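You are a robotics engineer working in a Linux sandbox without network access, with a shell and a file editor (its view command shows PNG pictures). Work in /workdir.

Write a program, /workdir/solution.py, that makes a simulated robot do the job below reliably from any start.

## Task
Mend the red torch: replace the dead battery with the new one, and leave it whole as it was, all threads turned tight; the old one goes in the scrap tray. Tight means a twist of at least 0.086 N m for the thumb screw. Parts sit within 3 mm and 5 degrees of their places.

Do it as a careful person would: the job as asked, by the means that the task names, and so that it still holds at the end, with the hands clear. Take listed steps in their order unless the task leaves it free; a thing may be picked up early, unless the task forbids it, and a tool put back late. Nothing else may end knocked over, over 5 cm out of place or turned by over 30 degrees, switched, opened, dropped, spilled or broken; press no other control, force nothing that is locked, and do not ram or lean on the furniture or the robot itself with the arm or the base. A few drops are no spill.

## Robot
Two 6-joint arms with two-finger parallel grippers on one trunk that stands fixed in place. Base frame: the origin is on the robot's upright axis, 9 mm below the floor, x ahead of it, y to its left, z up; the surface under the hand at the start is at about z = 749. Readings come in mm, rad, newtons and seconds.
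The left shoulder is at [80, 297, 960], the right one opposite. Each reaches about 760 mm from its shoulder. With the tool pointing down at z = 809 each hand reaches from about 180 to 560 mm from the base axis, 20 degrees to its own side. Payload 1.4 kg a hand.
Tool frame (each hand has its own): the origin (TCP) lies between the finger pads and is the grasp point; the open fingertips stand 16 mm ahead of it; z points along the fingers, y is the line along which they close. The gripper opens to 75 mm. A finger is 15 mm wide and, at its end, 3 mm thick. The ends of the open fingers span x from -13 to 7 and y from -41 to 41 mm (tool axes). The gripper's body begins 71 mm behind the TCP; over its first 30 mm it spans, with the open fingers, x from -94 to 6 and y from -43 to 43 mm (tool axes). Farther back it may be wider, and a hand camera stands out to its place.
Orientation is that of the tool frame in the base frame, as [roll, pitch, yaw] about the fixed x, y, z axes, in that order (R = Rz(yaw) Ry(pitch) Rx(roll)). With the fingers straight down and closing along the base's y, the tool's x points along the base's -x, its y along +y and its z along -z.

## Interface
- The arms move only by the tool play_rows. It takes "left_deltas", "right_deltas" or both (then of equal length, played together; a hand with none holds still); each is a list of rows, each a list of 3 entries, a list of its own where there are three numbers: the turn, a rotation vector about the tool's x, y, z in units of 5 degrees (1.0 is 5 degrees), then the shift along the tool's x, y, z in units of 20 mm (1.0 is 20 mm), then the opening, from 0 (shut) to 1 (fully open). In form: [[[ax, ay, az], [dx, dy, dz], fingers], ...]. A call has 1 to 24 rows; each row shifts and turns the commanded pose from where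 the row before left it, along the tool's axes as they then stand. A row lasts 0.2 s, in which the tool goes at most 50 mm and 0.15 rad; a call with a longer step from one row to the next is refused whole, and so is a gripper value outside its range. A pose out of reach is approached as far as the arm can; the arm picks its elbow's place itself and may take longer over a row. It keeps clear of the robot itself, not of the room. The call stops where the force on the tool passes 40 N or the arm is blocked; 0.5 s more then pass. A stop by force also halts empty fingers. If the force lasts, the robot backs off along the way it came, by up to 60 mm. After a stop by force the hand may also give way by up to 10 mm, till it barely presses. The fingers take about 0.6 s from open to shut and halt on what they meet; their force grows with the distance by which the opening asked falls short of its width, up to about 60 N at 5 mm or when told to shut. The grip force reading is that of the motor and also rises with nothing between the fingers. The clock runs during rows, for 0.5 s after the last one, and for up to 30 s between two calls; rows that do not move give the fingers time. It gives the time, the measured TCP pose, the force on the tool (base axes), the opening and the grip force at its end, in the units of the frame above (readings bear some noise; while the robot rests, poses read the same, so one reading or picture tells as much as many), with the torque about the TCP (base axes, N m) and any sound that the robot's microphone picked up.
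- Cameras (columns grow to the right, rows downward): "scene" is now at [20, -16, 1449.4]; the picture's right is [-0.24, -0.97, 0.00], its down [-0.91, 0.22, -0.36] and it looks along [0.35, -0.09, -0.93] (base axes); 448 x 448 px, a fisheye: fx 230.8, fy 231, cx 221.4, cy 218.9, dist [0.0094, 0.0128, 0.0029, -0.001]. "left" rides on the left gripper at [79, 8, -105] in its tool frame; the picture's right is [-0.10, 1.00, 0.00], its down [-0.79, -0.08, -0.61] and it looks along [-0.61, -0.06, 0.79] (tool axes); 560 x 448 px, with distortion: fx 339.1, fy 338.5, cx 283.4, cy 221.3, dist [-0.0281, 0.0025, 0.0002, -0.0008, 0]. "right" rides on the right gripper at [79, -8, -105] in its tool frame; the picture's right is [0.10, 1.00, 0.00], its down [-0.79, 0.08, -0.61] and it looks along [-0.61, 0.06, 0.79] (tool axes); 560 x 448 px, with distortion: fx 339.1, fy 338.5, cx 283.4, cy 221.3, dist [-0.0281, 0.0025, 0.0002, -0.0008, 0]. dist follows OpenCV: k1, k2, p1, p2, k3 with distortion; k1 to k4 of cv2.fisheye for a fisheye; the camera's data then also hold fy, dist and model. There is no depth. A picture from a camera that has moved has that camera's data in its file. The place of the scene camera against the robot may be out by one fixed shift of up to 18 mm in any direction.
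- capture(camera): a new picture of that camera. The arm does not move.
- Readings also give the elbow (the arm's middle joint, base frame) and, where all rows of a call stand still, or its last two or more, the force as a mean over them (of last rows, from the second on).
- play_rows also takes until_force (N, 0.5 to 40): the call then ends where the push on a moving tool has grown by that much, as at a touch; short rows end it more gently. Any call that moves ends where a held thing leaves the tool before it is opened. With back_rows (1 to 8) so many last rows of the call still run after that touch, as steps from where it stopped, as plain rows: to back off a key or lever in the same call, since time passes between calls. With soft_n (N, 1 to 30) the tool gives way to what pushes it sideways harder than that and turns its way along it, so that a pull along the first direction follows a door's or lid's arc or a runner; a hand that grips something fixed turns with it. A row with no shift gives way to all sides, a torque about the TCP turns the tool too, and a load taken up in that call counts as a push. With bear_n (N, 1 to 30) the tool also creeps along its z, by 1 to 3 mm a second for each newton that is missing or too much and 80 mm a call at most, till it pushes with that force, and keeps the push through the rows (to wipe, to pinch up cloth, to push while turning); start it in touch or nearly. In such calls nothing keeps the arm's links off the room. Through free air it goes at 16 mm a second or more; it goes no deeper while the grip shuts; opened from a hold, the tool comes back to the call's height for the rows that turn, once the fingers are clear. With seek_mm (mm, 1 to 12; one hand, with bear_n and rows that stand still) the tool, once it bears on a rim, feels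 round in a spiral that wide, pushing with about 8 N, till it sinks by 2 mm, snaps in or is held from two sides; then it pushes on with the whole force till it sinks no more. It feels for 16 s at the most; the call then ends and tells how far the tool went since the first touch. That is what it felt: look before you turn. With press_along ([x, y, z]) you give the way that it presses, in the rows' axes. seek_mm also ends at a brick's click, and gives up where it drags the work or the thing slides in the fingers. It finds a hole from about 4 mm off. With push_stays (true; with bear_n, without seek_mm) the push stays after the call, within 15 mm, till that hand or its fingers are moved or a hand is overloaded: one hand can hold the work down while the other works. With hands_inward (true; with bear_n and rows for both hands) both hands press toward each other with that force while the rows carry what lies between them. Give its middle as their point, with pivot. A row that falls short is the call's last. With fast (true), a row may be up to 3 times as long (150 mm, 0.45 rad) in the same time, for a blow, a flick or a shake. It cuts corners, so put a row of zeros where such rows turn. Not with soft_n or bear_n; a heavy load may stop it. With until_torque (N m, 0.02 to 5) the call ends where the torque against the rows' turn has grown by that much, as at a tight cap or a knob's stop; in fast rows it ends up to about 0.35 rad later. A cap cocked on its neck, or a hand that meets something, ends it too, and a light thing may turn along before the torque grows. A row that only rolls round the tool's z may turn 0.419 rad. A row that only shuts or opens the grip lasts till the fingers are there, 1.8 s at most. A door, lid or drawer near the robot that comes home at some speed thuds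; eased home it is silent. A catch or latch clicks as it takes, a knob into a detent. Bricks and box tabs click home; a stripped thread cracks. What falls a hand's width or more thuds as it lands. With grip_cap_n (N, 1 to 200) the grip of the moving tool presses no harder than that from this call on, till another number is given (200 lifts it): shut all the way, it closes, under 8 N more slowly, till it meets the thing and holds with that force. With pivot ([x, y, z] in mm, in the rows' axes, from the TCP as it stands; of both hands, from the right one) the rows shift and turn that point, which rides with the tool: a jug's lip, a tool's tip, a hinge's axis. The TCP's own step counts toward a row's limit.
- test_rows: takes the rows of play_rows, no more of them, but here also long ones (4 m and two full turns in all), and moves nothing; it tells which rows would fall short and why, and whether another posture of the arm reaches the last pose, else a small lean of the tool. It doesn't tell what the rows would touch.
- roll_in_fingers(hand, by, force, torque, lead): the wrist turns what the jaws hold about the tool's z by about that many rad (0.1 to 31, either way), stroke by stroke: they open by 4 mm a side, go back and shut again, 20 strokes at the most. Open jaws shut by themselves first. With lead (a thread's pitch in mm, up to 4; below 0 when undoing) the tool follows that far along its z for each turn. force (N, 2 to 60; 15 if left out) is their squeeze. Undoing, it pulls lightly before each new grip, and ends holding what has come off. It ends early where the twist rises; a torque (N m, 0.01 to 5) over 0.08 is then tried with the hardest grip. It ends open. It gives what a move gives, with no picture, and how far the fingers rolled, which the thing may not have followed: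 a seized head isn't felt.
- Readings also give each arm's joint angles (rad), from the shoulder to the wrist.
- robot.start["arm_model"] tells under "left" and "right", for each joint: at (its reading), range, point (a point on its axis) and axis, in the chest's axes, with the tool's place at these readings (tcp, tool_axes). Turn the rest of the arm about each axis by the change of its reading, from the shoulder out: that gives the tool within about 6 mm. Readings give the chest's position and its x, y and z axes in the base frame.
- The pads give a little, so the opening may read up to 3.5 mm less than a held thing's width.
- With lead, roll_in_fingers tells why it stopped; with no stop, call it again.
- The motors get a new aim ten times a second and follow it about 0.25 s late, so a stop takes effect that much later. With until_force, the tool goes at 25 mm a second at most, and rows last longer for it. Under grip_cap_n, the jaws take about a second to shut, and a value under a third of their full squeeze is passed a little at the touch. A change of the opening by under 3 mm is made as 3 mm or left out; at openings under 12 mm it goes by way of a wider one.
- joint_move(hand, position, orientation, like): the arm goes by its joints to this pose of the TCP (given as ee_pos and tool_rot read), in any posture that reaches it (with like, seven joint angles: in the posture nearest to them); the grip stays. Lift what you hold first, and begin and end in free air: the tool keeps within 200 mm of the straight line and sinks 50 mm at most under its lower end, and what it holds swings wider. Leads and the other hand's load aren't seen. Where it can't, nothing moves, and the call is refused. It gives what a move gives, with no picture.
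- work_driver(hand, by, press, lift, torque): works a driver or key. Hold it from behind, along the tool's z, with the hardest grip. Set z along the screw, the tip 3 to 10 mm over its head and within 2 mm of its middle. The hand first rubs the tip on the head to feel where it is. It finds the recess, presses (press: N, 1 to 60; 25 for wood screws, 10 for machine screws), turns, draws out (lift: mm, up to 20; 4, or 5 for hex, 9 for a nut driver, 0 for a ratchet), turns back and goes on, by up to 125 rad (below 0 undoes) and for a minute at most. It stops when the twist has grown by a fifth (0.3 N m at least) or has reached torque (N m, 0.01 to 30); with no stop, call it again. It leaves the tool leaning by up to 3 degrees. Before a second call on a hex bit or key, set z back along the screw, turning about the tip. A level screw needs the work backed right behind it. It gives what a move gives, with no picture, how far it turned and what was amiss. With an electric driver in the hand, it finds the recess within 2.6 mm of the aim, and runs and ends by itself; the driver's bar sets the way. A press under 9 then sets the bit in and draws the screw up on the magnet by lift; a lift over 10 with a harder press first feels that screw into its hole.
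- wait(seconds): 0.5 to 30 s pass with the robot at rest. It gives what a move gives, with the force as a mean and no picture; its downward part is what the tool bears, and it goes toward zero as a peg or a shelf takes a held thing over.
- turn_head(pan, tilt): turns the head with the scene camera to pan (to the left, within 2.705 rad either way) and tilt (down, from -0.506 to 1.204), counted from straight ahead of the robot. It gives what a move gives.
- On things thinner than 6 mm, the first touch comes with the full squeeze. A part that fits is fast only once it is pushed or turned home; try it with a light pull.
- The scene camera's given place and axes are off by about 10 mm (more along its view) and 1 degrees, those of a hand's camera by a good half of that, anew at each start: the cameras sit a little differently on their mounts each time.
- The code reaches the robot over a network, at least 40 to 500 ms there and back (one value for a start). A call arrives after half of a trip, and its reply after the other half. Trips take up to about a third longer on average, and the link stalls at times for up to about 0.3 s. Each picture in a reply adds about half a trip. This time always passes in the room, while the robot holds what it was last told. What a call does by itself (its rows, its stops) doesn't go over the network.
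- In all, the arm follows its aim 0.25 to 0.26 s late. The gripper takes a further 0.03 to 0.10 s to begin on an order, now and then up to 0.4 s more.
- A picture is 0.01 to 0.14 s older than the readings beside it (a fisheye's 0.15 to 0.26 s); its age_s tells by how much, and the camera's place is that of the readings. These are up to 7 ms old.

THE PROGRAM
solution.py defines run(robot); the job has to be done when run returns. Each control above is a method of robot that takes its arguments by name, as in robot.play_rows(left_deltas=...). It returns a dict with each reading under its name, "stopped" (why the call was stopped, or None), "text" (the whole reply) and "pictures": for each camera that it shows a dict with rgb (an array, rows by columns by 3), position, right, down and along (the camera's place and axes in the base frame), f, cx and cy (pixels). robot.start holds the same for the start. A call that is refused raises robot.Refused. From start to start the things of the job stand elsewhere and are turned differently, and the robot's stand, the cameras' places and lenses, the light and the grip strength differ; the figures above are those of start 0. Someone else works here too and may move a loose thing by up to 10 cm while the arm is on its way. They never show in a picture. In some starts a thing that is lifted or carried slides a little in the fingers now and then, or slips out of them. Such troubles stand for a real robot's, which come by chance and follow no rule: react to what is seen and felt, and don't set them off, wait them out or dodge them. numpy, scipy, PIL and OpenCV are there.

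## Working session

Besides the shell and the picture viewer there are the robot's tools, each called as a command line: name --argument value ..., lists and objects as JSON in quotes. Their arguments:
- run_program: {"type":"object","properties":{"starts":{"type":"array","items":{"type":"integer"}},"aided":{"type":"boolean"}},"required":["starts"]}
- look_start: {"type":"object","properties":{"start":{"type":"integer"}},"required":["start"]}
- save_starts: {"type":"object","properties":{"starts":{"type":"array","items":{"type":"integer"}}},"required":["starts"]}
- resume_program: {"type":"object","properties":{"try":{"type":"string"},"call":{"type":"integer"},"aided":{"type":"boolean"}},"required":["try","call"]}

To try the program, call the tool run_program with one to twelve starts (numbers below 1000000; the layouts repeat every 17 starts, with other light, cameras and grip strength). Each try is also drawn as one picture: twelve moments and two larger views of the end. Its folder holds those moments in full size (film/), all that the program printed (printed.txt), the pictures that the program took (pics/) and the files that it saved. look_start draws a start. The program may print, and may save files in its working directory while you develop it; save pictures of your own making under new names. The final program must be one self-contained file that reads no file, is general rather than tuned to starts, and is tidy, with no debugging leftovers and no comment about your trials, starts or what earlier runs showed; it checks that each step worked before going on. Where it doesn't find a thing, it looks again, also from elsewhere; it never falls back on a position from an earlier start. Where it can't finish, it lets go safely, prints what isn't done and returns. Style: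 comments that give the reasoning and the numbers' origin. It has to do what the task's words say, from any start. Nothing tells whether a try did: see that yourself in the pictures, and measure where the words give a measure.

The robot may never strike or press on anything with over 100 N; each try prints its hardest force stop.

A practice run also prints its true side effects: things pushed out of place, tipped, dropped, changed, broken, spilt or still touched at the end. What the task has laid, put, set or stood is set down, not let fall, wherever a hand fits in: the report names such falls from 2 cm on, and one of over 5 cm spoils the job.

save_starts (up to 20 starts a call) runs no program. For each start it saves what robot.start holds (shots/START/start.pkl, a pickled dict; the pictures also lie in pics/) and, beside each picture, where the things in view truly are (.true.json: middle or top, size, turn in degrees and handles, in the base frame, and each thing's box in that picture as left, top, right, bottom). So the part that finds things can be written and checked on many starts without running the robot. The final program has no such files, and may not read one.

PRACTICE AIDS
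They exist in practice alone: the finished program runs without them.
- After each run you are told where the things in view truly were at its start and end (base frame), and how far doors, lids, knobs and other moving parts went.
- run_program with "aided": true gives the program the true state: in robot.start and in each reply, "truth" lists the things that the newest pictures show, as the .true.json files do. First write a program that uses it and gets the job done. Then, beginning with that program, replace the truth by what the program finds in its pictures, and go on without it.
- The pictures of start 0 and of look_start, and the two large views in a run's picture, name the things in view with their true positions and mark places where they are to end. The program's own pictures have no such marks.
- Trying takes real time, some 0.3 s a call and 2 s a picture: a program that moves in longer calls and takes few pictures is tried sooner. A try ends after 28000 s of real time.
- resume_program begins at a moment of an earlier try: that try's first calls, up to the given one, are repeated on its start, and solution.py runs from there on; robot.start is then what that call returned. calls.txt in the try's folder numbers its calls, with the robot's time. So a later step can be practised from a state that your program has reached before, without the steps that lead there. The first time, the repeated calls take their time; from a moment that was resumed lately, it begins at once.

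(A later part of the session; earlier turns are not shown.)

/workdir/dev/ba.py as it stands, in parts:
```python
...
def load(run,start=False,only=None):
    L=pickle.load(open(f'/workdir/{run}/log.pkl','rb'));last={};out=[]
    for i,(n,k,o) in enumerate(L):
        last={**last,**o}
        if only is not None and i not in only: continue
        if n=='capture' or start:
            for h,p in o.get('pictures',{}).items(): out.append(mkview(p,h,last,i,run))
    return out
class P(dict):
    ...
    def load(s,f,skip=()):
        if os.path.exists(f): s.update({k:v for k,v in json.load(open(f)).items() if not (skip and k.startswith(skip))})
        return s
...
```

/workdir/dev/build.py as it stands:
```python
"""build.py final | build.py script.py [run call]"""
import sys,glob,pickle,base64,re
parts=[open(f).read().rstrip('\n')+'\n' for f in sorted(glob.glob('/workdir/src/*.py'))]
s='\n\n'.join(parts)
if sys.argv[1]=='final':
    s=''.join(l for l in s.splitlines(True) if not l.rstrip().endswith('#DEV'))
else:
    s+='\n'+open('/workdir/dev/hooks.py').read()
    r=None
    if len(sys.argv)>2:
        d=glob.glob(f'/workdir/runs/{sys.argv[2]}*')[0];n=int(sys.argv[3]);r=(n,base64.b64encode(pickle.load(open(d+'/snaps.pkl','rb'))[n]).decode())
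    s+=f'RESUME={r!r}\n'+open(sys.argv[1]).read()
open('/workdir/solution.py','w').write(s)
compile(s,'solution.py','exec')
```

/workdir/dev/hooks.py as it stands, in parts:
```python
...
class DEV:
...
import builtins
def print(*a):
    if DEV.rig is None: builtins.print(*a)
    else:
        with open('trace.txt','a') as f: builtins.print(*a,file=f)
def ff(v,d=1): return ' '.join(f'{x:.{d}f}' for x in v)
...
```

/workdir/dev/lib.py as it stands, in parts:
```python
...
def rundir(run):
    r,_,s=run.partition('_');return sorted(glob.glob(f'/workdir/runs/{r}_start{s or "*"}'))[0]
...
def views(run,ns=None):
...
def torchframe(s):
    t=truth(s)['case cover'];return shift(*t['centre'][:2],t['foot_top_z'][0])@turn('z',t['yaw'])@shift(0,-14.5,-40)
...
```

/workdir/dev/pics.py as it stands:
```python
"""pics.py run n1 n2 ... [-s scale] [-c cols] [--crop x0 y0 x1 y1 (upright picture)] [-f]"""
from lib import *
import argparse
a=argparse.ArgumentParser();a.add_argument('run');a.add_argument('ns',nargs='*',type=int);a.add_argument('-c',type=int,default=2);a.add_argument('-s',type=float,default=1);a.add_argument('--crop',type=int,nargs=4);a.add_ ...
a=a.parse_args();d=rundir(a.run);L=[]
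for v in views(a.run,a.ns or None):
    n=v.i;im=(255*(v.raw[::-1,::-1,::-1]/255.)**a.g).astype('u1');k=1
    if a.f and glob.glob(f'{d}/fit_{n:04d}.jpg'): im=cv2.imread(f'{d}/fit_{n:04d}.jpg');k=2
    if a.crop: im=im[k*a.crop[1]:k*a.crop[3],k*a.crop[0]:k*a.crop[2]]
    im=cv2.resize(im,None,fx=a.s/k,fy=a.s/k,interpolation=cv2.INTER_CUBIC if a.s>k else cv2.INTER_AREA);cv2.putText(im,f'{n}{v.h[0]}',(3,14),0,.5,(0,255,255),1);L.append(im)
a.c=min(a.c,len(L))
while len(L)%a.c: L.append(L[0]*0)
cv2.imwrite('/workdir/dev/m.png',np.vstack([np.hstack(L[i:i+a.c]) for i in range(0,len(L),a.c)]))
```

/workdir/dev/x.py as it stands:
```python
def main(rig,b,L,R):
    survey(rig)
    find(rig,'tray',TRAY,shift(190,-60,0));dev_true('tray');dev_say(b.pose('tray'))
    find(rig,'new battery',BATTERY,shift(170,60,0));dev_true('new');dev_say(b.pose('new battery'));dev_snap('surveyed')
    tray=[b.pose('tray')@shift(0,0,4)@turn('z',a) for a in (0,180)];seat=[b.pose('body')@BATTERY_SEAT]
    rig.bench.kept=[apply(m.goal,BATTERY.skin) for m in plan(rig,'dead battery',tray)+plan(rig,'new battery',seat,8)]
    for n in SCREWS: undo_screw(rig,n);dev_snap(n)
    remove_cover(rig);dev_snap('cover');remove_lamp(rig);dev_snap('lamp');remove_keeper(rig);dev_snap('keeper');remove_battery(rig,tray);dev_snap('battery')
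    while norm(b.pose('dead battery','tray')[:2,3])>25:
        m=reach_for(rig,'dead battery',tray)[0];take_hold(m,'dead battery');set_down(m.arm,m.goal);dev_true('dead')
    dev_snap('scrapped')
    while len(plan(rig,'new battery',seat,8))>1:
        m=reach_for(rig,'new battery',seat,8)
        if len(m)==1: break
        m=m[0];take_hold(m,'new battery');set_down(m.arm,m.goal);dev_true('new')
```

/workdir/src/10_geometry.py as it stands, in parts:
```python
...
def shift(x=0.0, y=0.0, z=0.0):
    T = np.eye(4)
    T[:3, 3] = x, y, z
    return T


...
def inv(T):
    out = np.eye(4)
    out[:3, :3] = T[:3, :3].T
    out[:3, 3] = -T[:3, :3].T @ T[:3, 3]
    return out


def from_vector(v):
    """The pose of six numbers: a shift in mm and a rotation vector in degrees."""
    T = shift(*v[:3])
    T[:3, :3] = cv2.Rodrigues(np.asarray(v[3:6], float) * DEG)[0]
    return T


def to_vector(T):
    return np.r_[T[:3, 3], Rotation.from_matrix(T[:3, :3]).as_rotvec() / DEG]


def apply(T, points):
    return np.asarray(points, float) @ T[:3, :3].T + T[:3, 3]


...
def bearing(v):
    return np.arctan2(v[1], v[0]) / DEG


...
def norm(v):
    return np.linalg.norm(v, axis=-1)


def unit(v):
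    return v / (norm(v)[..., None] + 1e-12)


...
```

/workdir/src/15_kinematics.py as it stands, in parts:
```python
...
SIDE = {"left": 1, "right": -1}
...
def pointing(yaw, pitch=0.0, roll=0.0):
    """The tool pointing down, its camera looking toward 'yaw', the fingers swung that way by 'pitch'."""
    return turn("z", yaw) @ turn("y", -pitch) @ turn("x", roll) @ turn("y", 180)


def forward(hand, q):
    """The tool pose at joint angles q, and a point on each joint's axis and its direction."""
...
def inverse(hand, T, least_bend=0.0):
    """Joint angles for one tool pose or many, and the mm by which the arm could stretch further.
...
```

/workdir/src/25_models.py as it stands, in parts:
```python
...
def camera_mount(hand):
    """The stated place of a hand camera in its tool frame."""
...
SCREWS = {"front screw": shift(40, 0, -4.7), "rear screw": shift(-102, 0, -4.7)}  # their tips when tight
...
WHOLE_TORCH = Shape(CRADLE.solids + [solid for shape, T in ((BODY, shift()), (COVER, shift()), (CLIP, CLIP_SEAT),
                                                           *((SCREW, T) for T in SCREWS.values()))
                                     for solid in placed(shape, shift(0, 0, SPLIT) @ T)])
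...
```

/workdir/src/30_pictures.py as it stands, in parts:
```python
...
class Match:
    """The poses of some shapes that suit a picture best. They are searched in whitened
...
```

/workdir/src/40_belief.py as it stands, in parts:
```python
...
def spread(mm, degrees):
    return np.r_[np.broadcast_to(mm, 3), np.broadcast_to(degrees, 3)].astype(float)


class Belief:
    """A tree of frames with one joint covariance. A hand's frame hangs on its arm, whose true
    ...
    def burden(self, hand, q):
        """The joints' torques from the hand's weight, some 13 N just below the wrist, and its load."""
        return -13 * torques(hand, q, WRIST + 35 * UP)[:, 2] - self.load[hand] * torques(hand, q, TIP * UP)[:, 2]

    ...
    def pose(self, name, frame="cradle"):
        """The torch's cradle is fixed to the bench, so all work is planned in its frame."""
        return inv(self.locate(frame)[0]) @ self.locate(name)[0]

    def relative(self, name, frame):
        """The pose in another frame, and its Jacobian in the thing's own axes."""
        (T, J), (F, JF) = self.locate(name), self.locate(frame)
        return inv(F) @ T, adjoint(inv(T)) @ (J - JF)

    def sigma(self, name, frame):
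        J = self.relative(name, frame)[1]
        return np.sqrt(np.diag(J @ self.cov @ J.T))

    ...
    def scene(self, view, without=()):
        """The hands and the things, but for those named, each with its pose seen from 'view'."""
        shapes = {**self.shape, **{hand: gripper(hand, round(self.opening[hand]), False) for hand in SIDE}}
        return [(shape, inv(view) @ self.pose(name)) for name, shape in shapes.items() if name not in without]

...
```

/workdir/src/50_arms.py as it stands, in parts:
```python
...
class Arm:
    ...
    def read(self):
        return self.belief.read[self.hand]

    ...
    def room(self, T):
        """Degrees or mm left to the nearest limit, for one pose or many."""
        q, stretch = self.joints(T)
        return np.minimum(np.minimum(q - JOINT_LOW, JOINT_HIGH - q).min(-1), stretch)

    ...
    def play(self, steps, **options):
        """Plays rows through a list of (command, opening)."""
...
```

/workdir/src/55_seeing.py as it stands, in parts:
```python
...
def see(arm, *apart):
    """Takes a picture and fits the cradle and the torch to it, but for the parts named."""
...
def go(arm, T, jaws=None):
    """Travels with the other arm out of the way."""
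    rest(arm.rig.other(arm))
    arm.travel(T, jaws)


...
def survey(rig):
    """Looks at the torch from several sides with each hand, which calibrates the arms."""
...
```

```bash
cd /workdir; sed -i 's/    finally: dev_snap(.end.);dev_save()/    except Exception as e: builtins.print("FAILED",repr(e));print(traceback.format_exc()[-900:])\n&/' dev/hooks.py; cut -c1-200 runs/025_start2/trace.txt | grep "fit"; grep -v fit runs/025_start0/trace.txt | sed -n '22,75p' | cut -c1-140
```

```text
   fit 0l 0.90 z1.8 left 0.90/374 [2.5 -2.8 -0.6 0.5 0.1 -0.2]
   fit 0r 0.96 z1.6 right 0.96/372 [3.1 -3.7 -6.2 -0.1 0.1 0.0]
   fit 0r 0.92 z1.4 cradle 0.92/202 [0.3 0.7 -0.4 -0.3 2.6 0.1]
   fit 1l 0.87 z3.4 cradle 0.81/150 [-39.3 24.7 -16.0 5.8 0.2 1.3]; body 0.96/47; cover 0.89/81; clip 0.88/11; front screw 1.00/8; rear screw 0.91/31
   fit 2r 0.91 z1.3 cradle 0.93/102 [-0.2 -0.3 -0.2 -0.1 0.1 0.1]; body 0.96/24; cover 1.00/42; clip 0.00/0; front screw 0.76/15; rear screw 0.68/20
   fit 5r 0.88 z1.3 cradle 0.95/140 [-1.7 0.9 0.8 0.0 0.1 0.1]; body 0.57/37; cover 0.94/81; clip 0.91/18; front screw 0.93/18; rear screw 0.00/0
   fit 7r 0.80 z2.2 cradle 0.90/148 [2.7 1.6 0.0 0.1 -0.3 0.0]; body 0.47/55; cover 0.89/127; clip 0.93/19; front screw 0.85/27; rear screw 0.50/16
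   fit 9r 0.89 z2.4 cradle 0.92/242 [1.9 -2.2 -0.0 -0.1 -0.1 -0.3]; body 0.84/82; cover 0.94/140; clip 0.91/49; front screw 0.89/35; rear screw 0.59/36
   fit 12l 0.85 z4.3 cradle 0.83/146 [12.2 -13.4 5.4 -0.3 -1.6 0.3]; body 0.74/39; cover 0.89/200; clip 0.93/55; front screw 0.81/21; rear screw 0.67/25
   fit 14l 0.93 z1.7 cradle 0.94/164 [-0.6 -1.7 -0.4 -0.5 -0.1 0.0]; body 0.93/44; cover 0.95/70; clip 0.97/39; front screw 0.85/20; rear screw 0.80/23
   fit 16l 0.07 NO z2.3 cradle 0.00/113 [0.3 -2.4 -1.2 -0.0 0.0 0.0]; body 0.00/43; cover 0.02/250; clip 0.47/81; front screw 0.00/30; rear screw 0.00/0
   > front screw left 0 -93.41 142.59
23 t56 L18  tip[40.1 3.7 103.0] r[-93.1 1.1 -0.4] push[0.1 -0.1 1.7] Mz0.01 o40.0 g0 
25 t58 L3  tip[41.0 3.5 75.5] r[-93.4 0.9 0.5] push[-0.0 -0.1 -0.8] Mz-0.01 o40.0 g0 
26 t59 L1  tip[40.4 2.6 74.6] r[-93.4 1.1 0.2] push[0.1 0.0 -0.7] Mz-0.06 o40.0 g0 
27 t65 L24 fast=True grip_cap_n=60 tip[39.8 0.6 69.3] r[-71.5 1.6 -0.7] push[-0.0 0.0 1.3] Mz0.06 o30.4 g0 
28 t66 L1 fast=True grip_cap_n=60 tip[40.8 0.1 69.1] r[-93.0 1.7 -0.0] push[-0.1 -0.1 1.4] Mz0.09 o30.4 g0 
29 t73 L24 fast=True grip_cap_n=20 tip[39.4 1.0 68.9] r[-71.4 1.6 -0.7] push[-0.1 -0.1 1.5] Mz0.07 o29.8 g0 
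30 t74 L1 fast=True grip_cap_n=20 tip[41.5 -0.5 69.8] r[-93.0 1.7 -0.3] push[0.2 0.1 0.9] Mz0.06 o29.8 g0 
31 t80 L24 fast=True grip_cap_n=20 tip[39.5 2.5 68.9] r[-71.2 1.3 -0.5] push[-0.1 -0.4 1.6] Mz0.07 o29.8 g0 
32 t81 L1 fast=True grip_cap_n=20 tip[41.3 -1.0 69.6] r[-93.2 2.0 -0.1] push[-0.0 0.4 1.0] Mz0.06 o29.8 g0 
   > 3 1.13
    true thumb screw -100.0 -1.0 59.0 yaw 1 tilt 0 36 81
    true thumb screw 41.3 0.4 60.0 yaw -43 tilt 0 38 83
34 t89 L24 fast=True grip_cap_n=20 tip[39.4 2.8 70.3] r[-70.8 2.1 -1.0] push[0.1 -0.1 1.1] Mz0.07 o29.8 g0 
35 t90 L1 fast=True grip_cap_n=20 tip[42.4 0.7 70.3] r[-92.6 2.2 -0.3] push[0.2 0.0 0.9] Mz0.06 o29.8 g0 
36 t97 L24 fast=True grip_cap_n=20 tip[41.1 2.0 70.3] r[-71.0 2.2 -0.8] push[0.0 0.0 1.1] Mz0.08 o29.8 g0 
37 t98 L1 fast=True grip_cap_n=20 tip[41.7 1.6 70.0] r[-92.6 2.4 -0.3] push[0.2 0.1 1.1] Mz0.09 o29.8 g0 
38 t104 L24 fast=True grip_cap_n=20 tip[41.0 2.4 70.4] r[-70.9 2.2 -1.1] push[0.2 0.1 0.9] Mz0.09 o29.8 g0 
39 t105 L1 fast=True grip_cap_n=20 tip[42.5 0.0 70.6] r[-92.9 2.2 -0.0] push[-0.0 -0.0 0.9] Mz0.1 o29.8 g0 
   > 6 2.26
    true thumb screw -100.0 -1.0 59.0 yaw 1 tilt 0 36 81
    true thumb screw 41.9 1.1 61.0 yaw -81 tilt 0 39 84
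41 t113 L24 fast=True grip_cap_n=20 tip[42.0 2.1 70.8] r[-71.2 2.1 -0.8] push[-0.1 -0.1 1.4] Mz0.01 o29.8 g0 
42 t114 L1 fast=True grip_cap_n=20 tip[41.3 2.1 70.3] r[-92.4 2.4 -0.1] push[-0.0 -0.1 1.6] Mz0.06 o29.8 g0 
43 t120 L24 fast=True grip_cap_n=20 tip[40.8 3.5 71.4] r[-70.8 2.2 -1.0] push[0.2 0.0 1.1] Mz0.08 o29.8 g0 
44 t121 L1 fast=True grip_cap_n=20 tip[43.0 0.2 71.3] r[-92.8 2.5 0.1] push[-0.1 0.1 1.1] Mz0.09 o29.8 g0 
45 t128 L24 fast=True grip_cap_n=20 tip[40.4 2.0 70.9] r[-71.1 2.4 -1.0] push[0.0 0.1 1.3] Mz0.06 o29.8 g0 
46 t129 L1 fast=True grip_cap_n=20 tip[41.6 -0.6 71.7] r[-92.5 2.6 -0.2] push[0.1 0.2 0.8] Mz0.07 o29.8 g0 
   > 9 3.38
    true thumb screw -99.4 -0.2 59.0 yaw 1 tilt 0 36 81
    true thumb screw 41.9 1.1 62.0 yaw -101 tilt 0 40 85
48 t136 L24 fast=True grip_cap_n=20 tip[41.0 1.9 73.3] r[-70.8 2.5 -1.2] push[0.2 0.2 0.7] Mz0.08 o29.8 g0 
49 t137 L1 fast=True grip_cap_n=20 tip[42.8 0.9 73.2] r[-92.5 2.6 0.0] push[0.0 0.1 0.8] Mz0.06 o29.8 g0 
50 t138 L1  tip[43.2 0.9 72.7] r[-92.6 2.6 0.0] push[-0.0 0.0 1.0] Mz0.05 o29.8 g0 
51 t139 L1  tip[42.2 2.6 73.1] r[-92.9 2.6 0.1] push[-0.1 0.0 0.9] Mz0.04 o29.8 g0 
52 t140 L1  tip[42.0 2.0 75.1] r[-93.0 2.6 0.2] push[-0.0 0.2 0.1] Mz0.0 o29.8 g0 
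53 t142 L2 grip_cap_n=15 tip[41.5 2.5 76.7] r[-93.0 2.6 0.3] push[0.1 0.2 -0.6] Mz0.03 o17.0 g11 
54 t143 L2  tip[42.8 3.6 82.3] r[-93.0 2.0 1.0] push[0.0 0.1 0.3] Mz-0.03 o17.0 g12 
   > rise 5.56
55 t144 L2  tip[42.0 3.4 80.9] r[-92.7 2.2 1.0] push[-0.1 0.1 -1.4] Mz0.04 o17.0 g11 
56 t146 L2  tip[40.5 2.6 79.8] r[-92.7 2.3 0.6] push[0.0 0.1 -1.1] Mz0.04 o30.0 g0 
== SNAP 56 front screw (123 s)
   > rear screw left 0 -84.18 157.82
57 t147 L1  tip[39.1 3.9 99.1] r[-92.7 2.3 0.6] push[-0.1 -0.2 0.4] Mz0.02 o30.0 g0 
58 t149 L9  tip[-100.5 3.7 109.2] r[-83.4 2.2 -0.2] push[0.3 0.4 -1.6] Mz0.08 o40.0 g0 
60 t151 L4  tip[-101.5 2.0 74.2] r[-83.7 1.2 0.4] push[0.0 0.4 -1.5] Mz-0.01 o40.0 g0 
61 t152 L1  tip[-101.5 1.7 72.8] r[-83.8 1.0 0.5] push[-0.2 -0.1 -0.3] Mz-0.02 o40.0 g0 
62 t158 L24 fast=True grip_cap_n=60 tip[-102.9 1.6 69.6] r[-61.7 1.0 -0.7] push[0.1 -0.4 1.6] Mz0.09 o30.4 g0 
63 t159 L1 fast=True grip_cap_n=60 tip[-103.1 1.9 69.9] r[-83.8 1.1 -0.3] push[0.0 -0.6 1.7] Mz0.07 o30.4 g0 
64 t166 L24 fast=True grip_cap_n=20 tip[-103.4 2.2 68.8] r[-61.7 0.8 -1.0] push[0.3 -0.7 2.1] Mz0.06 o29.8 g0 
65 t167 L1 fast=True grip_cap_n=20 tip[-102.4 2.3 69.4] r[-83.9 1.2 -0.6] push[0.3 -0.5 1.7] Mz0.07 o29.8 g0 
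66 t174 L24 fast=True grip_cap_n=20 tip[-105.5 2.9 69.5] r[-61.6 1.0 -0.8] push[0.2 -0.7 2.0] Mz0.06 o30.0 g0 
67 t175 L1 fast=True grip_cap_n=20 tip[-103.5 1.6 69.6] r[-84.0 1.3 -0.5] push[0.1 -0.4 1.6] Mz0.09 o30.0 g0 
   > 3 -0.1
```

```bash
cd /workdir/dev && cat > creep.py <<'E'
from lib import *
for run in sys.argv[1:]:
  L=pickle.load(open(rundir(run)+'/log.pkl','rb'))
  for (c,k,o),(c2,k2,o2) in zip(L,L[1:]):
    if c=='play_rows':
        h='left' if 'left_deltas' in k else 'right'
        if h+'_deltas' not in k2: print(o['n'],f"{norm(np.array(k[h+'_deltas'][-1][1]))*20:.0f}mm",ff(np.array(o2[h+'_ee_pos'])-o[h+'_ee_pos']),'|',end=' ')
  print()
E
python3 creep.py 025_0 025_2 024_10 | cut -c1-900; grep rise ../runs/025_start0/trace.txt | tr '\n' ' '; python3 pics.py 025_2 14 16
```

```text
   > rise 5.56    > rise 2.77    > rise 0.19    > rise 0.21    > rise 0.09    > rise 1.18    > rise 1.3    > rise 1.49    > rise 1.78    > rise 2.06    > rise 1.09 Traceback (most recent call last):
  File "/workdir/dev/creep.py", line 7, in <module>
    if h+'_deltas' not in k2: print(o['n'],f"{norm(np.array(k[h+'_deltas'][-1][1]))*20:.0f}mm",ff(np.array(o2[h+'_ee_pos'])-o[h+'_ee_pos']),'|',end=' ')
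                              ~~~~~^^^^^^^^^^^^^^^^^^^^^^^^^^^^^^^^^^^^^^^^^^^^^^^^^^^^^^^^^^^^^^^^^^^^^^^^^^^^^^^^^^^^^^^^^^^^^^^^^^^^^^^^^^^^^^^^^^^^^
TypeError: print() got an unexpected keyword argument 'end'
```

View /workdir/dev/m.png

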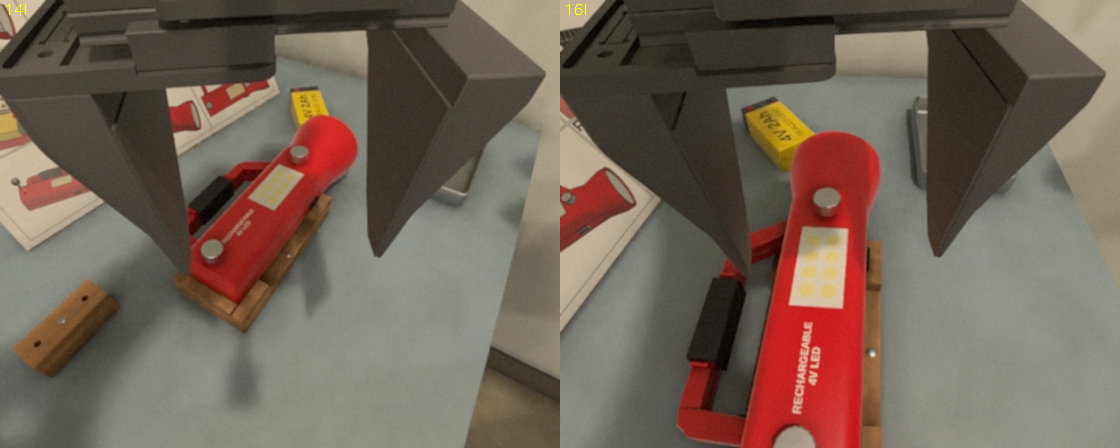

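```bash
cd /workdir/dev && sed -i 's/^def print(\*a):/def print(*a,**k):/;s/builtins.print(\*a)/builtins.print(*a,**k)/' hooks.py && python3 creep.py 025_0 025_2 024_10 | cut -c1-700; cat > t.py <<'E'
from lib import *
v=views('025_2',[16])[0];b=v.b
names=['cradle','body','cover','clip',*SCREWS]
poses,J=zip(*(b.relative(n,v.pic.camera) for n in names));J=np.vstack(J);root=np.linalg.cholesky(J@b.cov@J.T+1e-6*np.eye(len(J)))
print(b.sigma('cradle','left camera'))
class M(Match):
    def coarse_search(s,f):
        z=super().coarse_search(f);print('coarse',norm(z),(root@z)[:6]);return z
    def refine(s,w):
        super().refine(w);print(w,(root@s.z)[:6],[round(float(e.scores.max(1).mean()),2) for e in s.found if len(e)])
M(v.pic,[b.shape[n] for n in names],poses,root,b.scene(b.pose(v.pic.camera),names))
E
python3 t.py; python3 pics.py 025_2 16 -f
```

```text
3 0mm 0.1 0.0 -0.1 | 
[1.2  1.15 1.54 0.28 0.29 0.23]
coarse 4.507740140170341 [ 1.24 -2.03 -0.69 -0.31 -0.04 -0.08]
5 [ 1.9  -2.18 -1.15  0.1  -0.18  0.03] [0.01, 0.02, 0.07, 0.66, 0.02]
3 [ 1.8  -2.37 -1.08  0.1  -0.17  0.03] [0.01, 0.02, 0.07, 0.66, 0.02]
2 [ 1.47 -2.47 -0.99  0.07 -0.14  0.03] [0.01, 0.02, 0.07, 0.66, 0.02]
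1.5 [ 1.07 -2.5  -0.97  0.03 -0.1   0.02] [0.01, 0.02, 0.07, 0.66, 0.02]
1.5 [ 0.95 -2.48 -1.06  0.02 -0.07  0.01] [0.01, 0.01, 0.05, 0.58, 0.02]
1 [ 0.54 -2.44 -1.07 -0.01  0.    0.01] [0.01, 0.01, 0.05, 0.58, 0.02]
1 [ 0.29 -2.37 -1.18 -0.02  0.04  0.02] [0.01, 0.01, 0.05, 0.58, 0.02]Traceback (most recent call last):
  File "/workdir/dev/creep.py", line 7, in <module>
    if h+'_deltas' not in k2: print(o['n'],f"{norm(np.array(k[h+'_deltas'][-1][1]))*20:.0f}mm",ff(np.array(o2[h+'_ee_pos'])-o[h+'_ee_pos']),'|',end=' ')
                                                                                                           ~~^^^^^^^^^^^^^
KeyError: 'right_ee_pos'
```

View /workdir/dev/m.png

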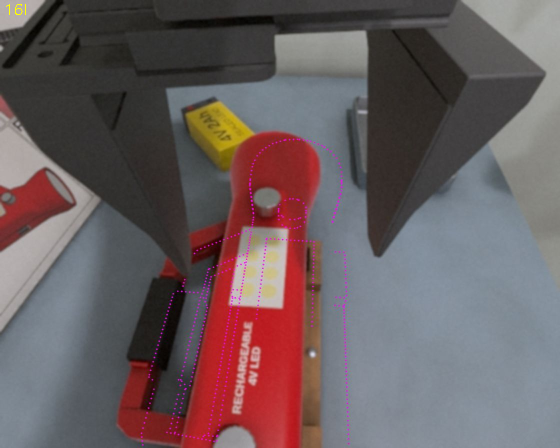

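```bash
cd /workdir && cat > dev/x_cal.py <<'E'
def main(rig,b,L,R):
    Belief.PLAY=spread(6,1.5)
    try: survey(rig)
    except Trouble: pass
    rnd=np.random.default_rng(1);DEV.draw=False
    for arm,N in ((L,36),(R,14)):
        k=0
        while k<N:
            p=np.array([rnd.uniform(-90,50),rnd.uniform(-40,40),40]);yaw=bearing(p-arm.shoulder)+rnd.uniform(-100,100)
            T=pointing(yaw,rnd.choice([0,0,10,30]),rnd.choice([0,0,0,-3,3,-15,15]))
            T=shift(*(p-apply(T@camera_mount(arm.hand),rnd.uniform(190,280)*unit(np.array([0,-.25,1])))))@T
            if T[2,3]<135 or arm.room(T)<5: continue
            k+=1;go(arm,T);arm.play([(arm.command,75)]);see(arm)
E
cp dev/x.py dev/x_open.py; python3 dev/build.py dev/x_cal.py
```

```text
(no output)
```

run_program --starts '[2,3,5,7]' --aided true

```text
start 2: the program ran to its end; ended at 278 s after 169 calls; force stops 0; side effects: none; picture: runs/026_start2/film.png
truly, at the start (base frame, mm): new battery middle [685.0, -13.0, 759.0], turned -2.0 degrees; case cover middle [500.0, 73.0, 804.0], turned -41.0 degrees; grip clip middle [504.0, 133.0, 787.0], turned -41.0 degrees; thumb screw middle [414.0, 130.0, 803.0], turned -41.0 degrees; thumb screw middle [520.0, 36.0, 803.0], turned -41.0 degrees; scrap tray top [555.0, -161.0, 748.0], turned -41.0 degrees; brown mailer right lid wing middle [191.0, 439.0, 746.0], turned to 0.0 degrees (shut 90.0, open 0.0); brown mailer tuck flap middle [171.0, 561.0, 746.0], turned to -0.0 degrees (shut 90.0, open 0.0); brown mailer lid middle [119.0, 502.0, 746.0], turned to -0.0 degrees (shut 90.0, open 0.0); leaflet middle [285.0, 714.0, 877.0], turned -41.0 degrees; brown mailer right inner wall middle [149.0, 257.0, 746.0],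 turned to -0.0 degrees (shut 90.0, open 0.0); brown mailer left lid wing middle [48.0, 565.0, 746.0], turned to 0.0 degrees (shut 90.0, open 0.0); torch body middle [500.0, 73.0, 781.0], turned -41.0 degrees; brown mailer left back ear middle [-12.0, 508.0, 746.0], turned to 0.0 degrees (shut 90.0, open 0.0); scrap tray middle [555.0, -161.0, 757.0], turned -41.0 degrees; brown mailer front wall middle [-44.0, 317.0, 746.0], turned to 0.0 degrees (shut 90.0, open 0.0)
truly, at the end (base frame, mm): new battery middle [685.0, -13.0, 759.0], turned -2.0 degrees; case cover middle [500.0, 73.0, 804.0], turned -41.0 degrees; grip clip middle [504.0, 133.0, 787.0], turned -41.0 degrees; thumb screw middle [414.0, 130.0, 803.0], turned -41.0 degrees; thumb screw middle [520.0, 36.0, 803.0], turned -41.0 degrees; scrap tray top [555.0, -161.0, 748.0], turned -41.0 degrees; torch body middle [500.0, 73.0, 781.0], turned -41.0 degrees; scrap tray middle [555.0, -161.0, 757.0], turned -41.0 degrees; brown mailer right lid wing middle [191.0, 439.0, 746.0], turned to 0.0 degrees (shut 90.0, open 0.0); leaflet middle [707.0, 242.0, 877.0], turned -51.0 degrees; brown mailer lid middle [119.0, 502.0, 746.0], turned to -0.0 degrees (shut 90.0, open 0.0); brown mailer tuck flap middle [171.0, 561.0, 746.0], turned to -0.0 degrees (shut 90.0, open 0.0); leaflet middle [285.0, 714.0, 877.0], turned -41.0 degrees; brown mailer left lid wing middle [48.0, 565.0, 746.0], turned to 0.0 degrees (shut 90.0, open 0.0)
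truly, parts that move: brown mailer right lid wing turns from 90 (shut) to 0 (open) degrees: 0 at the start, 0 to 0 on the way, 0 at the end; brown mailer tuck flap turns from 90 (shut) to 0 (open) degrees: -0 at the start, -0 to -0 on the way, -0 at the end; brown mailer lid turns from 90 (shut) to 0 (open) degrees: -0 at the start, -0 to -0 on the way, -0 at the end; brown mailer right inner wall turns from 90 (shut) to 0 (open) degrees: -0 at the start, -0 to -0 on the way, -0 at the end; brown mailer left lid wing turns from 90 (shut) to 0 (open) degrees: 0 at the start, 0 to 0 on the way, 0 at the end; brown mailer left back ear turns from 90 (shut) to 0 (open) degrees: 0 at the start, 0 to 0 on the way, 0 at the end; brown mailer front wall turns from 90 (shut) to 0 (open) degrees: 0 at the start, 0 to 0 on the way, 0 at the end; brown mailer right wall top turns from 90 (shut) to 0 (open) degrees: -0 at the start, -0 to -0 on the way, -0 at the end

start 3: the program ran to its end; ended at 248 s after 167 calls; force stops 0; side effects: none; picture: runs/026_start3/film.png
truly, at the start (base frame, mm): new battery middle [609.0, 179.0, 761.0], turned -48.0 degrees; case cover middle [464.0, 163.0, 806.0], turned -42.0 degrees; grip clip middle [469.0, 223.0, 789.0], turned -42.0 degrees; thumb screw middle [378.0, 220.0, 805.0], turned -42.0 degrees; scrap tray top [517.0, -71.0, 750.0], turned -42.0 degrees; torch body middle [464.0, 163.0, 783.0], turned -42.0 degrees; scrap tray middle [517.0, -71.0, 759.0], turned -42.0 degrees; brown mailer right lid wing middle [158.0, 532.0, 748.0], turned to 0.0 degrees (shut 90.0, open 0.0); brown mailer back wall middle [33.0, 535.0, 748.0], turned to -0.0 degrees (shut 90.0, open 0.0); brown mailer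 middle [-23.0, 473.0, 748.0], turned -42.0 degrees; brown mailer lid middle [87.0, 596.0, 748.0], turned to -0.0 degrees (shut 90.0, open 0.0)
truly, at the end (base frame, mm): new battery middle [609.0, 179.0, 761.0], turned -48.0 degrees; case cover middle [464.0, 163.0, 806.0], turned -42.0 degrees; grip clip middle [469.0, 223.0, 789.0], turned -42.0 degrees; thumb screw middle [378.0, 220.0, 805.0], turned -42.0 degrees; thumb screw middle [484.0, 126.0, 805.0], turned -42.0 degrees; scrap tray top [517.0, -71.0, 750.0], turned -42.0 degrees; torch body middle [464.0, 163.0, 783.0], turned -42.0 degrees; brown mailer right lid wing middle [158.0, 532.0, 748.0], turned to 0.0 degrees (shut 90.0, open 0.0); scrap tray middle [517.0, -71.0, 759.0], turned -42.0 degrees; brown mailer lid middle [87.0, 596.0, 748.0], turned to -0.0 degrees (shut 90.0, open 0.0); brown mailer back wall middle [33.0, 535.0, 748.0], turned to -0.0 degrees (shut 90.0, open 0.0); brown mailer tuck flap middle [139.0, 653.0, 748.0], turned to -0.0 degrees (shut 90.0, open 0.0); brown mailer middle [-23.0, 473.0, 748.0], turned -42.0 degrees; leaflet middle [713.0, 353.0, 879.0], turned -41.0 degrees; leaflet middle [255.0, 805.0, 879.0], turned -42.0 degrees; brown mailer left back ear middle [-45.0, 602.0, 748.0], turned to 0.0 degrees (shut 90.0, open 0.0)
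truly, parts that move: brown mailer right lid wing turns from 90 (shut) to 0 (open) degrees: 0 at the start, 0 to 0 on the way, 0 at the end; brown mailer back wall turns from 90 (shut) to 0 (open) degrees: -0 at the start, -0 to -0 on the way, -0 at the end; brown mailer lid turns from 90 (shut) to 0 (open) degrees: -0 at the start, -0 to -0 on the way, -0 at the end; brown mailer tuck flap turns from 90 (shut) to 0 (open) degrees: -0 at the start, -0 to -0 on the way, -0 at the end; brown mailer left lid wing turns from 90 (shut) to 0 (open) degrees: 0 at the start, 0 to 0 on the way, 0 at the end; brown mailer left back ear turns from 90 (shut) to 0 (open) degrees: 0 at the start, 0 to 0 on the way, 0 at the end; brown mailer right inner wall turns from 90 (shut) to 0 (open) degrees: -0 at the start, -0 to -0 on the way, -0 at the end; brown mailer right back ear turns from 90 (shut) to 0 (open) degrees: 0 at the start, 0 to 0 on the way, 0 at the end

start 5: the program ran to its end; ended at 58 s after 35 calls; force stops 0; side effects: none; picture: runs/026_start5/film.png
truly, at the start (base frame, mm): new battery middle [649.0, 103.0, 751.0], turned 139.0 degrees; case cover middle [395.0, 186.0, 796.0], turned -40.0 degrees; grip clip middle [398.0, 245.0, 779.0], turned -40.0 degrees; thumb screw middle [308.0, 239.0, 795.0], turned -40.0 degrees; thumb screw middle [417.0, 149.0, 795.0], turned -40.0 degrees; scrap tray top [533.0, 21.0, 740.0], turned 24.0 degrees; torch body middle [395.0, 186.0, 773.0], turned -40.0 degrees; leaflet middle [510.0, 438.0, 869.0], turned -51.0 degrees; scrap tray middle [533.0, 21.0, 749.0], turned 24.0 degrees; brown mailer right lid wing middle [75.0, 542.0, 738.0], turned to 0.0 degrees (shut 90.0, open 0.0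)
truly, at the end (base frame, mm): new battery middle [649.0, 103.0, 751.0], turned 139.0 degrees; case cover middle [395.0, 186.0, 796.0], turned -40.0 degrees; grip clip middle [398.0, 245.0, 779.0], turned -40.0 degrees; thumb screw middle [308.0, 239.0, 795.0], turned -40.0 degrees; thumb screw middle [417.0, 149.0, 795.0], turned -40.0 degrees; scrap tray top [533.0, 21.0, 740.0], turned 24.0 degrees; torch body middle [395.0, 186.0, 773.0], turned -40.0 degrees; leaflet middle [510.0, 438.0, 869.0], turned -51.0 degrees; scrap tray middle [533.0, 21.0, 749.0], turned 24.0 degrees
truly, parts that move: brown mailer right lid wing turns from 90 (shut) to 0 (open) degrees: 0 at the start, 0 to 0 on the way, 0 at the end; brown mailer tuck flap turns from 90 (shut) to 0 (open) degrees: -0 at the start, -0 to -0 on the way, -0 at the end; brown mailer lid turns from 90 (shut) to 0 (open) degrees: -0 at the start, -0 to -0 on the way, -0 at the end; brown mailer back wall turns from 90 (shut) to 0 (open) degrees: -0 at the start, -0 to -0 on the way, -0 at the end; brown mailer left lid wing turns from 90 (shut) to 0 (open) degrees: 0 at the start, 0 to 0 on the way, 0 at the end
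FAILED Trouble('the left arm stopped: out of reach')

start 7: the program ran to its end; ended at 275 s after 168 calls; force stops 0; side effects: none; picture: runs/026_start7/film.png
truly, at the start (base frame, mm): new battery middle [569.0, -100.0, 759.0], turned -81.0 degrees; case cover middle [427.0, 72.0, 803.0], turned -45.0 degrees; grip clip middle [436.0, 131.0, 787.0], turned -45.0 degrees; thumb screw middle [345.0, 134.0, 802.0], turned -45.0 degrees; thumb screw middle [445.0, 33.0, 802.0], turned -45.0 degrees; scrap tray top [465.0, -166.0, 748.0], turned -45.0 degrees; scrap tray middle [465.0, -166.0, 756.0], turned -45.0 degrees; torch body middle [427.0, 72.0, 781.0], turned -45.0 degrees; brown mailer tuck flap middle [134.0, 582.0, 745.0], turned to -0.0 degrees (shut 90.0, open 0.0); leaflet middle [260.0, 726.0, 876.0], turned -45.0 degrees; brown mailer lid middle [79.0, 527.0, 745.0], turned to -0.0 degrees (shut 90.0, open 0.0); brown mailer back wall middle [21.0, 470.0, 745.0], turned to -0.0 degrees (shut 90.0, open 0.0); brown mailer left lid wing middle [12.0, 595.0, 745.0], turned to 0.0 degrees (shut 90.0, open 0.0); brown mailer middle [-38.0, 412.0, 745.0], turned -45.0 degrees; brown mailer left back ear middle [-52.0, 542.0, 745.0], turned to 0.0 degrees (shut 90.0, open 0.0); leaflet middle [616.0, 268.0, 876.0], turned -57.0 degrees
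truly, at the end (base frame, mm): new battery middle [569.0, -100.0, 759.0], turned -81.0 degrees; case cover middle [427.0, 72.0, 803.0], turned -45.0 degrees; grip clip middle [436.0, 131.0, 787.0], turned -45.0 degrees; thumb screw middle [345.0, 134.0, 802.0], turned -45.0 degrees; thumb screw middle [445.0, 33.0, 802.0], turned -45.0 degrees; scrap tray top [465.0, -166.0, 748.0], turned -45.0 degrees; torch body middle [427.0, 72.0, 781.0], turned -45.0 degrees; scrap tray middle [465.0, -166.0, 756.0], turned -45.0 degrees; leaflet middle [616.0, 268.0, 876.0], turned -57.0 degrees; brown mailer tuck flap middle [134.0, 582.0, 745.0], turned to -0.0 degrees (shut 90.0, open 0.0); brown mailer lid middle [79.0, 527.0, 745.0], turned to -0.0 degrees (shut 90.0, open 0.0); brown mailer back wall middle [21.0, 470.0, 745.0], turned to -0.0 degrees (shut 90.0, open 0.0); leaflet middle [260.0, 726.0, 876.0], turned -45.0 degrees; brown mailer middle [-38.0, 412.0, 745.0], turned -45.0 degrees
truly, parts that move: brown mailer tuck flap turns from 90 (shut) to 0 (open) degrees: -0 at the start, -0 to -0 on the way, -0 at the end; brown mailer lid turns from 90 (shut) to 0 (open) degrees: -0 at the start, -0 to -0 on the way, -0 at the end; brown mailer back wall turns from 90 (shut) to 0 (open) degrees: -0 at the start, -0 to -0 on the way, -0 at the end; brown mailer left lid wing turns from 90 (shut) to 0 (open) degrees: 0 at the start, 0 to 0 on the way, 0 at the end; brown mailer left back ear turns from 90 (shut) to 0 (open) degrees: 0 at the start, 0 to 0 on the way, 0 at the end; brown mailer right lid wing turns from 90 (shut) to 0 (open) degrees: 0 at the start, 0 to 0 on the way, 0 at the end; brown mailer right inner wall turns from 90 (shut) to 0 (open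) degrees: -0 at the start, -0 to -0 on the way, -0 at the end; brown mailer right back ear turns from 90 (shut) to 0 (open) degrees: 0 at the start, 0 to 0 on the way, 0 at the end
```

```bash
cd /workdir/dev && cat > cal.py <<'E'
from lib import *
from scipy.optimize import least_squares
DEV.verbose=False
def data(run):
    f=f'/tmp/cal_{run}.pkl'
    if os.path.exists(f): return pickle.load(open(f,'rb'))
    D=[];L=pickle.load(open(rundir(run)+'/log.pkl','rb'))
    for v in views(run):
        b=v.b
        if 'body' not in b.value: continue
        C=b.pose(v.pic.camera);others=[s for s in b.scene(C,list(b.shape))]
        m=Match(v.pic,[WHOLE_TORCH],[inv(C)],np.diag(spread(10,2)),others)
        if m.share>.6: D.append((v.i,v.h,b.read[v.h],m.poses[0],np.diag(1/spread(10,2))@m.information@np.diag(1/spread(10,2)),b.value[v.pic.camera]))
    pickle.dump(D,open(f,'wb'));return D
def fitmodel(D,h,torch,feats,show=False):
    D=[d for d in D if d[1]==h];b=Belief();Q=np.array([inverse(h,d[2])[0] for d in D]);B=np.array([b.burden(h,q) for q in Q]);F=feats(Q,B);W=[np.linalg.cholesky(np.linalg.inv(np.linalg.inv(d[4])+np.diag(spread(.2,.05)**2))).T for d in D]
    def errs(p):
        dq=sum(f*p[12+6*k:18+6*k] for k,f in enumerate(F))
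        return np.array([to_vector(inv(torch)@from_vector(p[:6])@forward(h,q+e)[0]@d[5]@from_vector(p[6:12])@d[3]) for q,e,d in zip(Q,dq,D)])
    sig=np.r_[spread(6,.3),spread(1.5,.5),np.full(6*len(F),2.)]
    r=least_squares(lambda p:np.r_[np.concatenate([w@e for w,e in zip(W,errs(p))]),p/sig],np.zeros(len(sig)),loss='soft_l1',max_nfev=12);e=errs(r.x)
    print(h,len(D),'rms',ff(np.sqrt((e**2).mean(0)),2),'cam',ff(r.x[6:12]),*['| '+ff(r.x[12+6*k:18+6*k]) for k in range(len(F))])
    if show:
        for d,q,bb,x in sorted(zip(D,Q,B,e),key=lambda t:t[2][show]): print(d[0],ff(q,0),'|',ff(bb[3:],2),'|',ff(x))
if __name__=='__main__':
  for run in sys.argv[1:]:
    D=data(run);T=torchframe(int(run.split('_')[1])%17);print(run)
    for h in SIDE:
        fitmodel(D,h,T,lambda Q,B:[1+0*Q,B]);fitmodel(D,h,T,lambda Q,B:[1+0*Q,B,np.tanh(B/.1)]);fitmodel(D,h,T,lambda Q,B:[1+0*Q,B,(Q-Q.mean(0))/50])
E
python3 cal.py 026_2 026_3 026_7; python3 - <<'E'
import pickle
L=pickle.load(open('/workdir/runs/026_start5/log.pkl','rb'));print([l for l in L[-1][2]['text'].splitlines() if 'reach' in l or 'left_joint' in l or 'left_ee' in l])
E
```

```text
026_2
left 40 rms 3.23 4.84 1.89 0.52 0.26 0.23 cam -0.1 -0.4 -0.1 -0.1 -0.0 -0.0 | -1.6 -0.5 0.1 6.2 -0.9 0.3 | 0.0 0.1 0.1 -0.4 -0.9 0.0
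left 40 rms 5.18 4.55 3.13 0.33 0.54 0.26 cam -0.0 0.2 -0.0 0.1 -0.3 -0.1 | -1.3 -0.2 0.4 3.5 -0.7 0.0 | -0.0 -0.1 0.4 -0.5 -0.1 -0.0 | 0.0 -0.2 0.4 1.8 -0.4 0.0
left 40 rms 2.66 4.28 3.86 0.29 1.09 0.31 cam -0.0 0.2 -0.1 -0.1 -0.0 -0.2 | -1.1 -0.1 0.4 2.8 -0.7 0.2 | 0.0 -0.6 1.4 0.5 -0.2 0.0 | -0.0 -0.2 -1.8 1.2 0.5 -0.1
right 18 rms 1.31 0.47 0.72 0.44 0.29 0.38 cam -0.2 -0.0 -0.0 -0.3 0.4 -1.3 | 0.4 -0.2 -0.1 0.2 2.3 -1.7 | 0.0 0.1 0.0 0.4 -0.1 0.0
right 18 rms 1.33 0.40 0.67 0.48 0.30 0.40 cam -0.1 -0.0 -0.0 -0.3 0.4 -1.4 | 0.4 -0.1 -0.0 0.1 2.3 -1.7 | 0.0 0.1 0.0 0.2 -0.0 -0.0 | 0.0 -0.1 -0.0 0.2 -0.0 0.0
right 18 rms 1.15 0.38 0.47 0.18 0.33 0.45 cam -0.5 -0.2 -0.1 -0.2 0.2 -0.6 | 0.3 -0.2 -0.2 0.3 2.2 -1.7 | -0.0 0.1 -0.1 0.3 0.2 0.0 | -0.3 -0.0 0.1 -0.1 -0.3 0.0
026_3
left 40 rms 0.48 0.59 0.37 0.28 0.12 0.14 cam 0.4 0.0 0.3 -0.2 -0.1 0.2 | -0.7 -0.8 0.6 -0.6 -1.2 -1.2 | -0.0 0.1 0.0 0.4 -0.2 0.0
left 40 rms 0.41 0.55 0.24 0.23 0.11 0.13 cam 0.2 -0.3 0.9 -0.1 -0.0 0.0 | -0.5 -0.7 0.7 -0.5 -1.3 -1.2 | 0.0 0.2 -0.2 0.5 0.0 -0.0 | 0.0 -0.7 0.7 0.1 0.0 0.0
left 40 rms 0.44 0.59 0.28 0.25 0.11 0.13 cam 0.3 -0.1 0.5 -0.2 -0.1 0.1 | -0.6 -0.4 0.3 -0.5 -1.3 -1.3 | 0.0 0.0 0.1 0.3 0.1 -0.0 | -0.3 0.3 0.0 -0.0 -0.2 0.0
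right 18 rms 1.79 1.09 0.80 0.26 0.27 0.78 cam 0.0 0.0 0.0 -0.1 -0.1 0.3 | -0.2 0.0 0.0 0.0 -0.1 0.4 | 0.0 0.1 0.1 -0.0 -0.0 0.0
right 18 rms 1.75 1.01 0.80 0.26 0.29 0.78 cam 0.0 0.0 0.0 -0.1 -0.1 0.3 | -0.2 0.0 0.0 -0.0 -0.1 0.4 | 0.0 0.1 0.1 -0.0 -0.0 0.0 | 0.0 0.0 0.0 0.1 -0.0 0.0
right 18 rms 1.38 0.88 0.56 0.23 0.26 0.20 cam 0.2 -0.0 0.3 -0.2 -0.1 0.3 | -0.8 0.2 0.2 -0.0 -0.4 0.8 | 0.0 0.1 -0.0 -0.0 0.1 -0.0 | -0.6 -0.0 0.2 -0.0 -0.1 0.0
026_7
left 40 rms 1.43 1.05 1.11 0.40 0.67 0.50 cam 0.0 0.1 0.0 -0.2 -0.6 1.9 | 0.3 -0.2 0.1 0.7 3.0 -2.0 | 0.0 0.0 0.2 -0.0 -0.1 0.0
left 40 rms 1.28 1.00 0.84 0.27 0.53 0.19 cam 0.2 0.2 0.0 -0.2 -0.6 1.5 | 0.2 -0.1 0.1 0.8 3.2 -2.0 | -0.0 0.0 0.1 -0.0 -0.0 0.0 | 0.0 -0.1 0.1 0.1 -0.1 0.0
left 40 rms 1.28 0.65 0.64 0.25 0.33 0.19 cam 1.0 0.3 0.1 -0.2 -0.5 0.5 | -0.0 0.1 0.2 0.6 3.3 -3.0 | 0.0 -0.0 0.2 0.2 0.1 -0.0 | -0.3 0.1 -0.1 -0.0 -0.1 0.0
right 18 rms 1.57 1.30 0.58 0.30 0.29 0.47 cam 0.2 -0.0 0.0 -0.2 -0.3 1.0 | -0.5 -0.0 -0.0 -0.2 0.5 1.4 | 0.0 0.1 0.1 0.2 -0.1 0.0
right 18 rms 1.52 1.17 0.61 0.32 0.29 0.46 cam 0.2 -0.0 0.0 -0.2 -0.4 1.0 | -0.5 0.0 -0.0 -0.2 0.5 1.4 | -0.0 0.1 0.1 0.2 -0.0 -0.0 | -0.0 0.0 -0.0 0.2 0.0 0.0
right 18 rms 1.61 1.31 0.61 0.28 0.29 0.48 cam 0.2 -0.0 0.0 -0.2 -0.3 1.0 | -0.5 0.0 -0.0 -0.1 0.5 1.4 | -0.0 0.1 0.1 0.1 -0.0 -0.0 | -0.2 -0.0 0.0 -0.1 0.0 0.0
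['left_ee_pos: [241.8, 218.4, 901.3]', 'left_joint angles: [0.234, -0.49, 0.0, 2.531, 0.698, 1.428, 0.319]', "left hand out of reach, approached as far as the arm can: row 10 (row 10: the arm would meet the robot's body; short by 6.0 mm and 0.052 rad)"]
```

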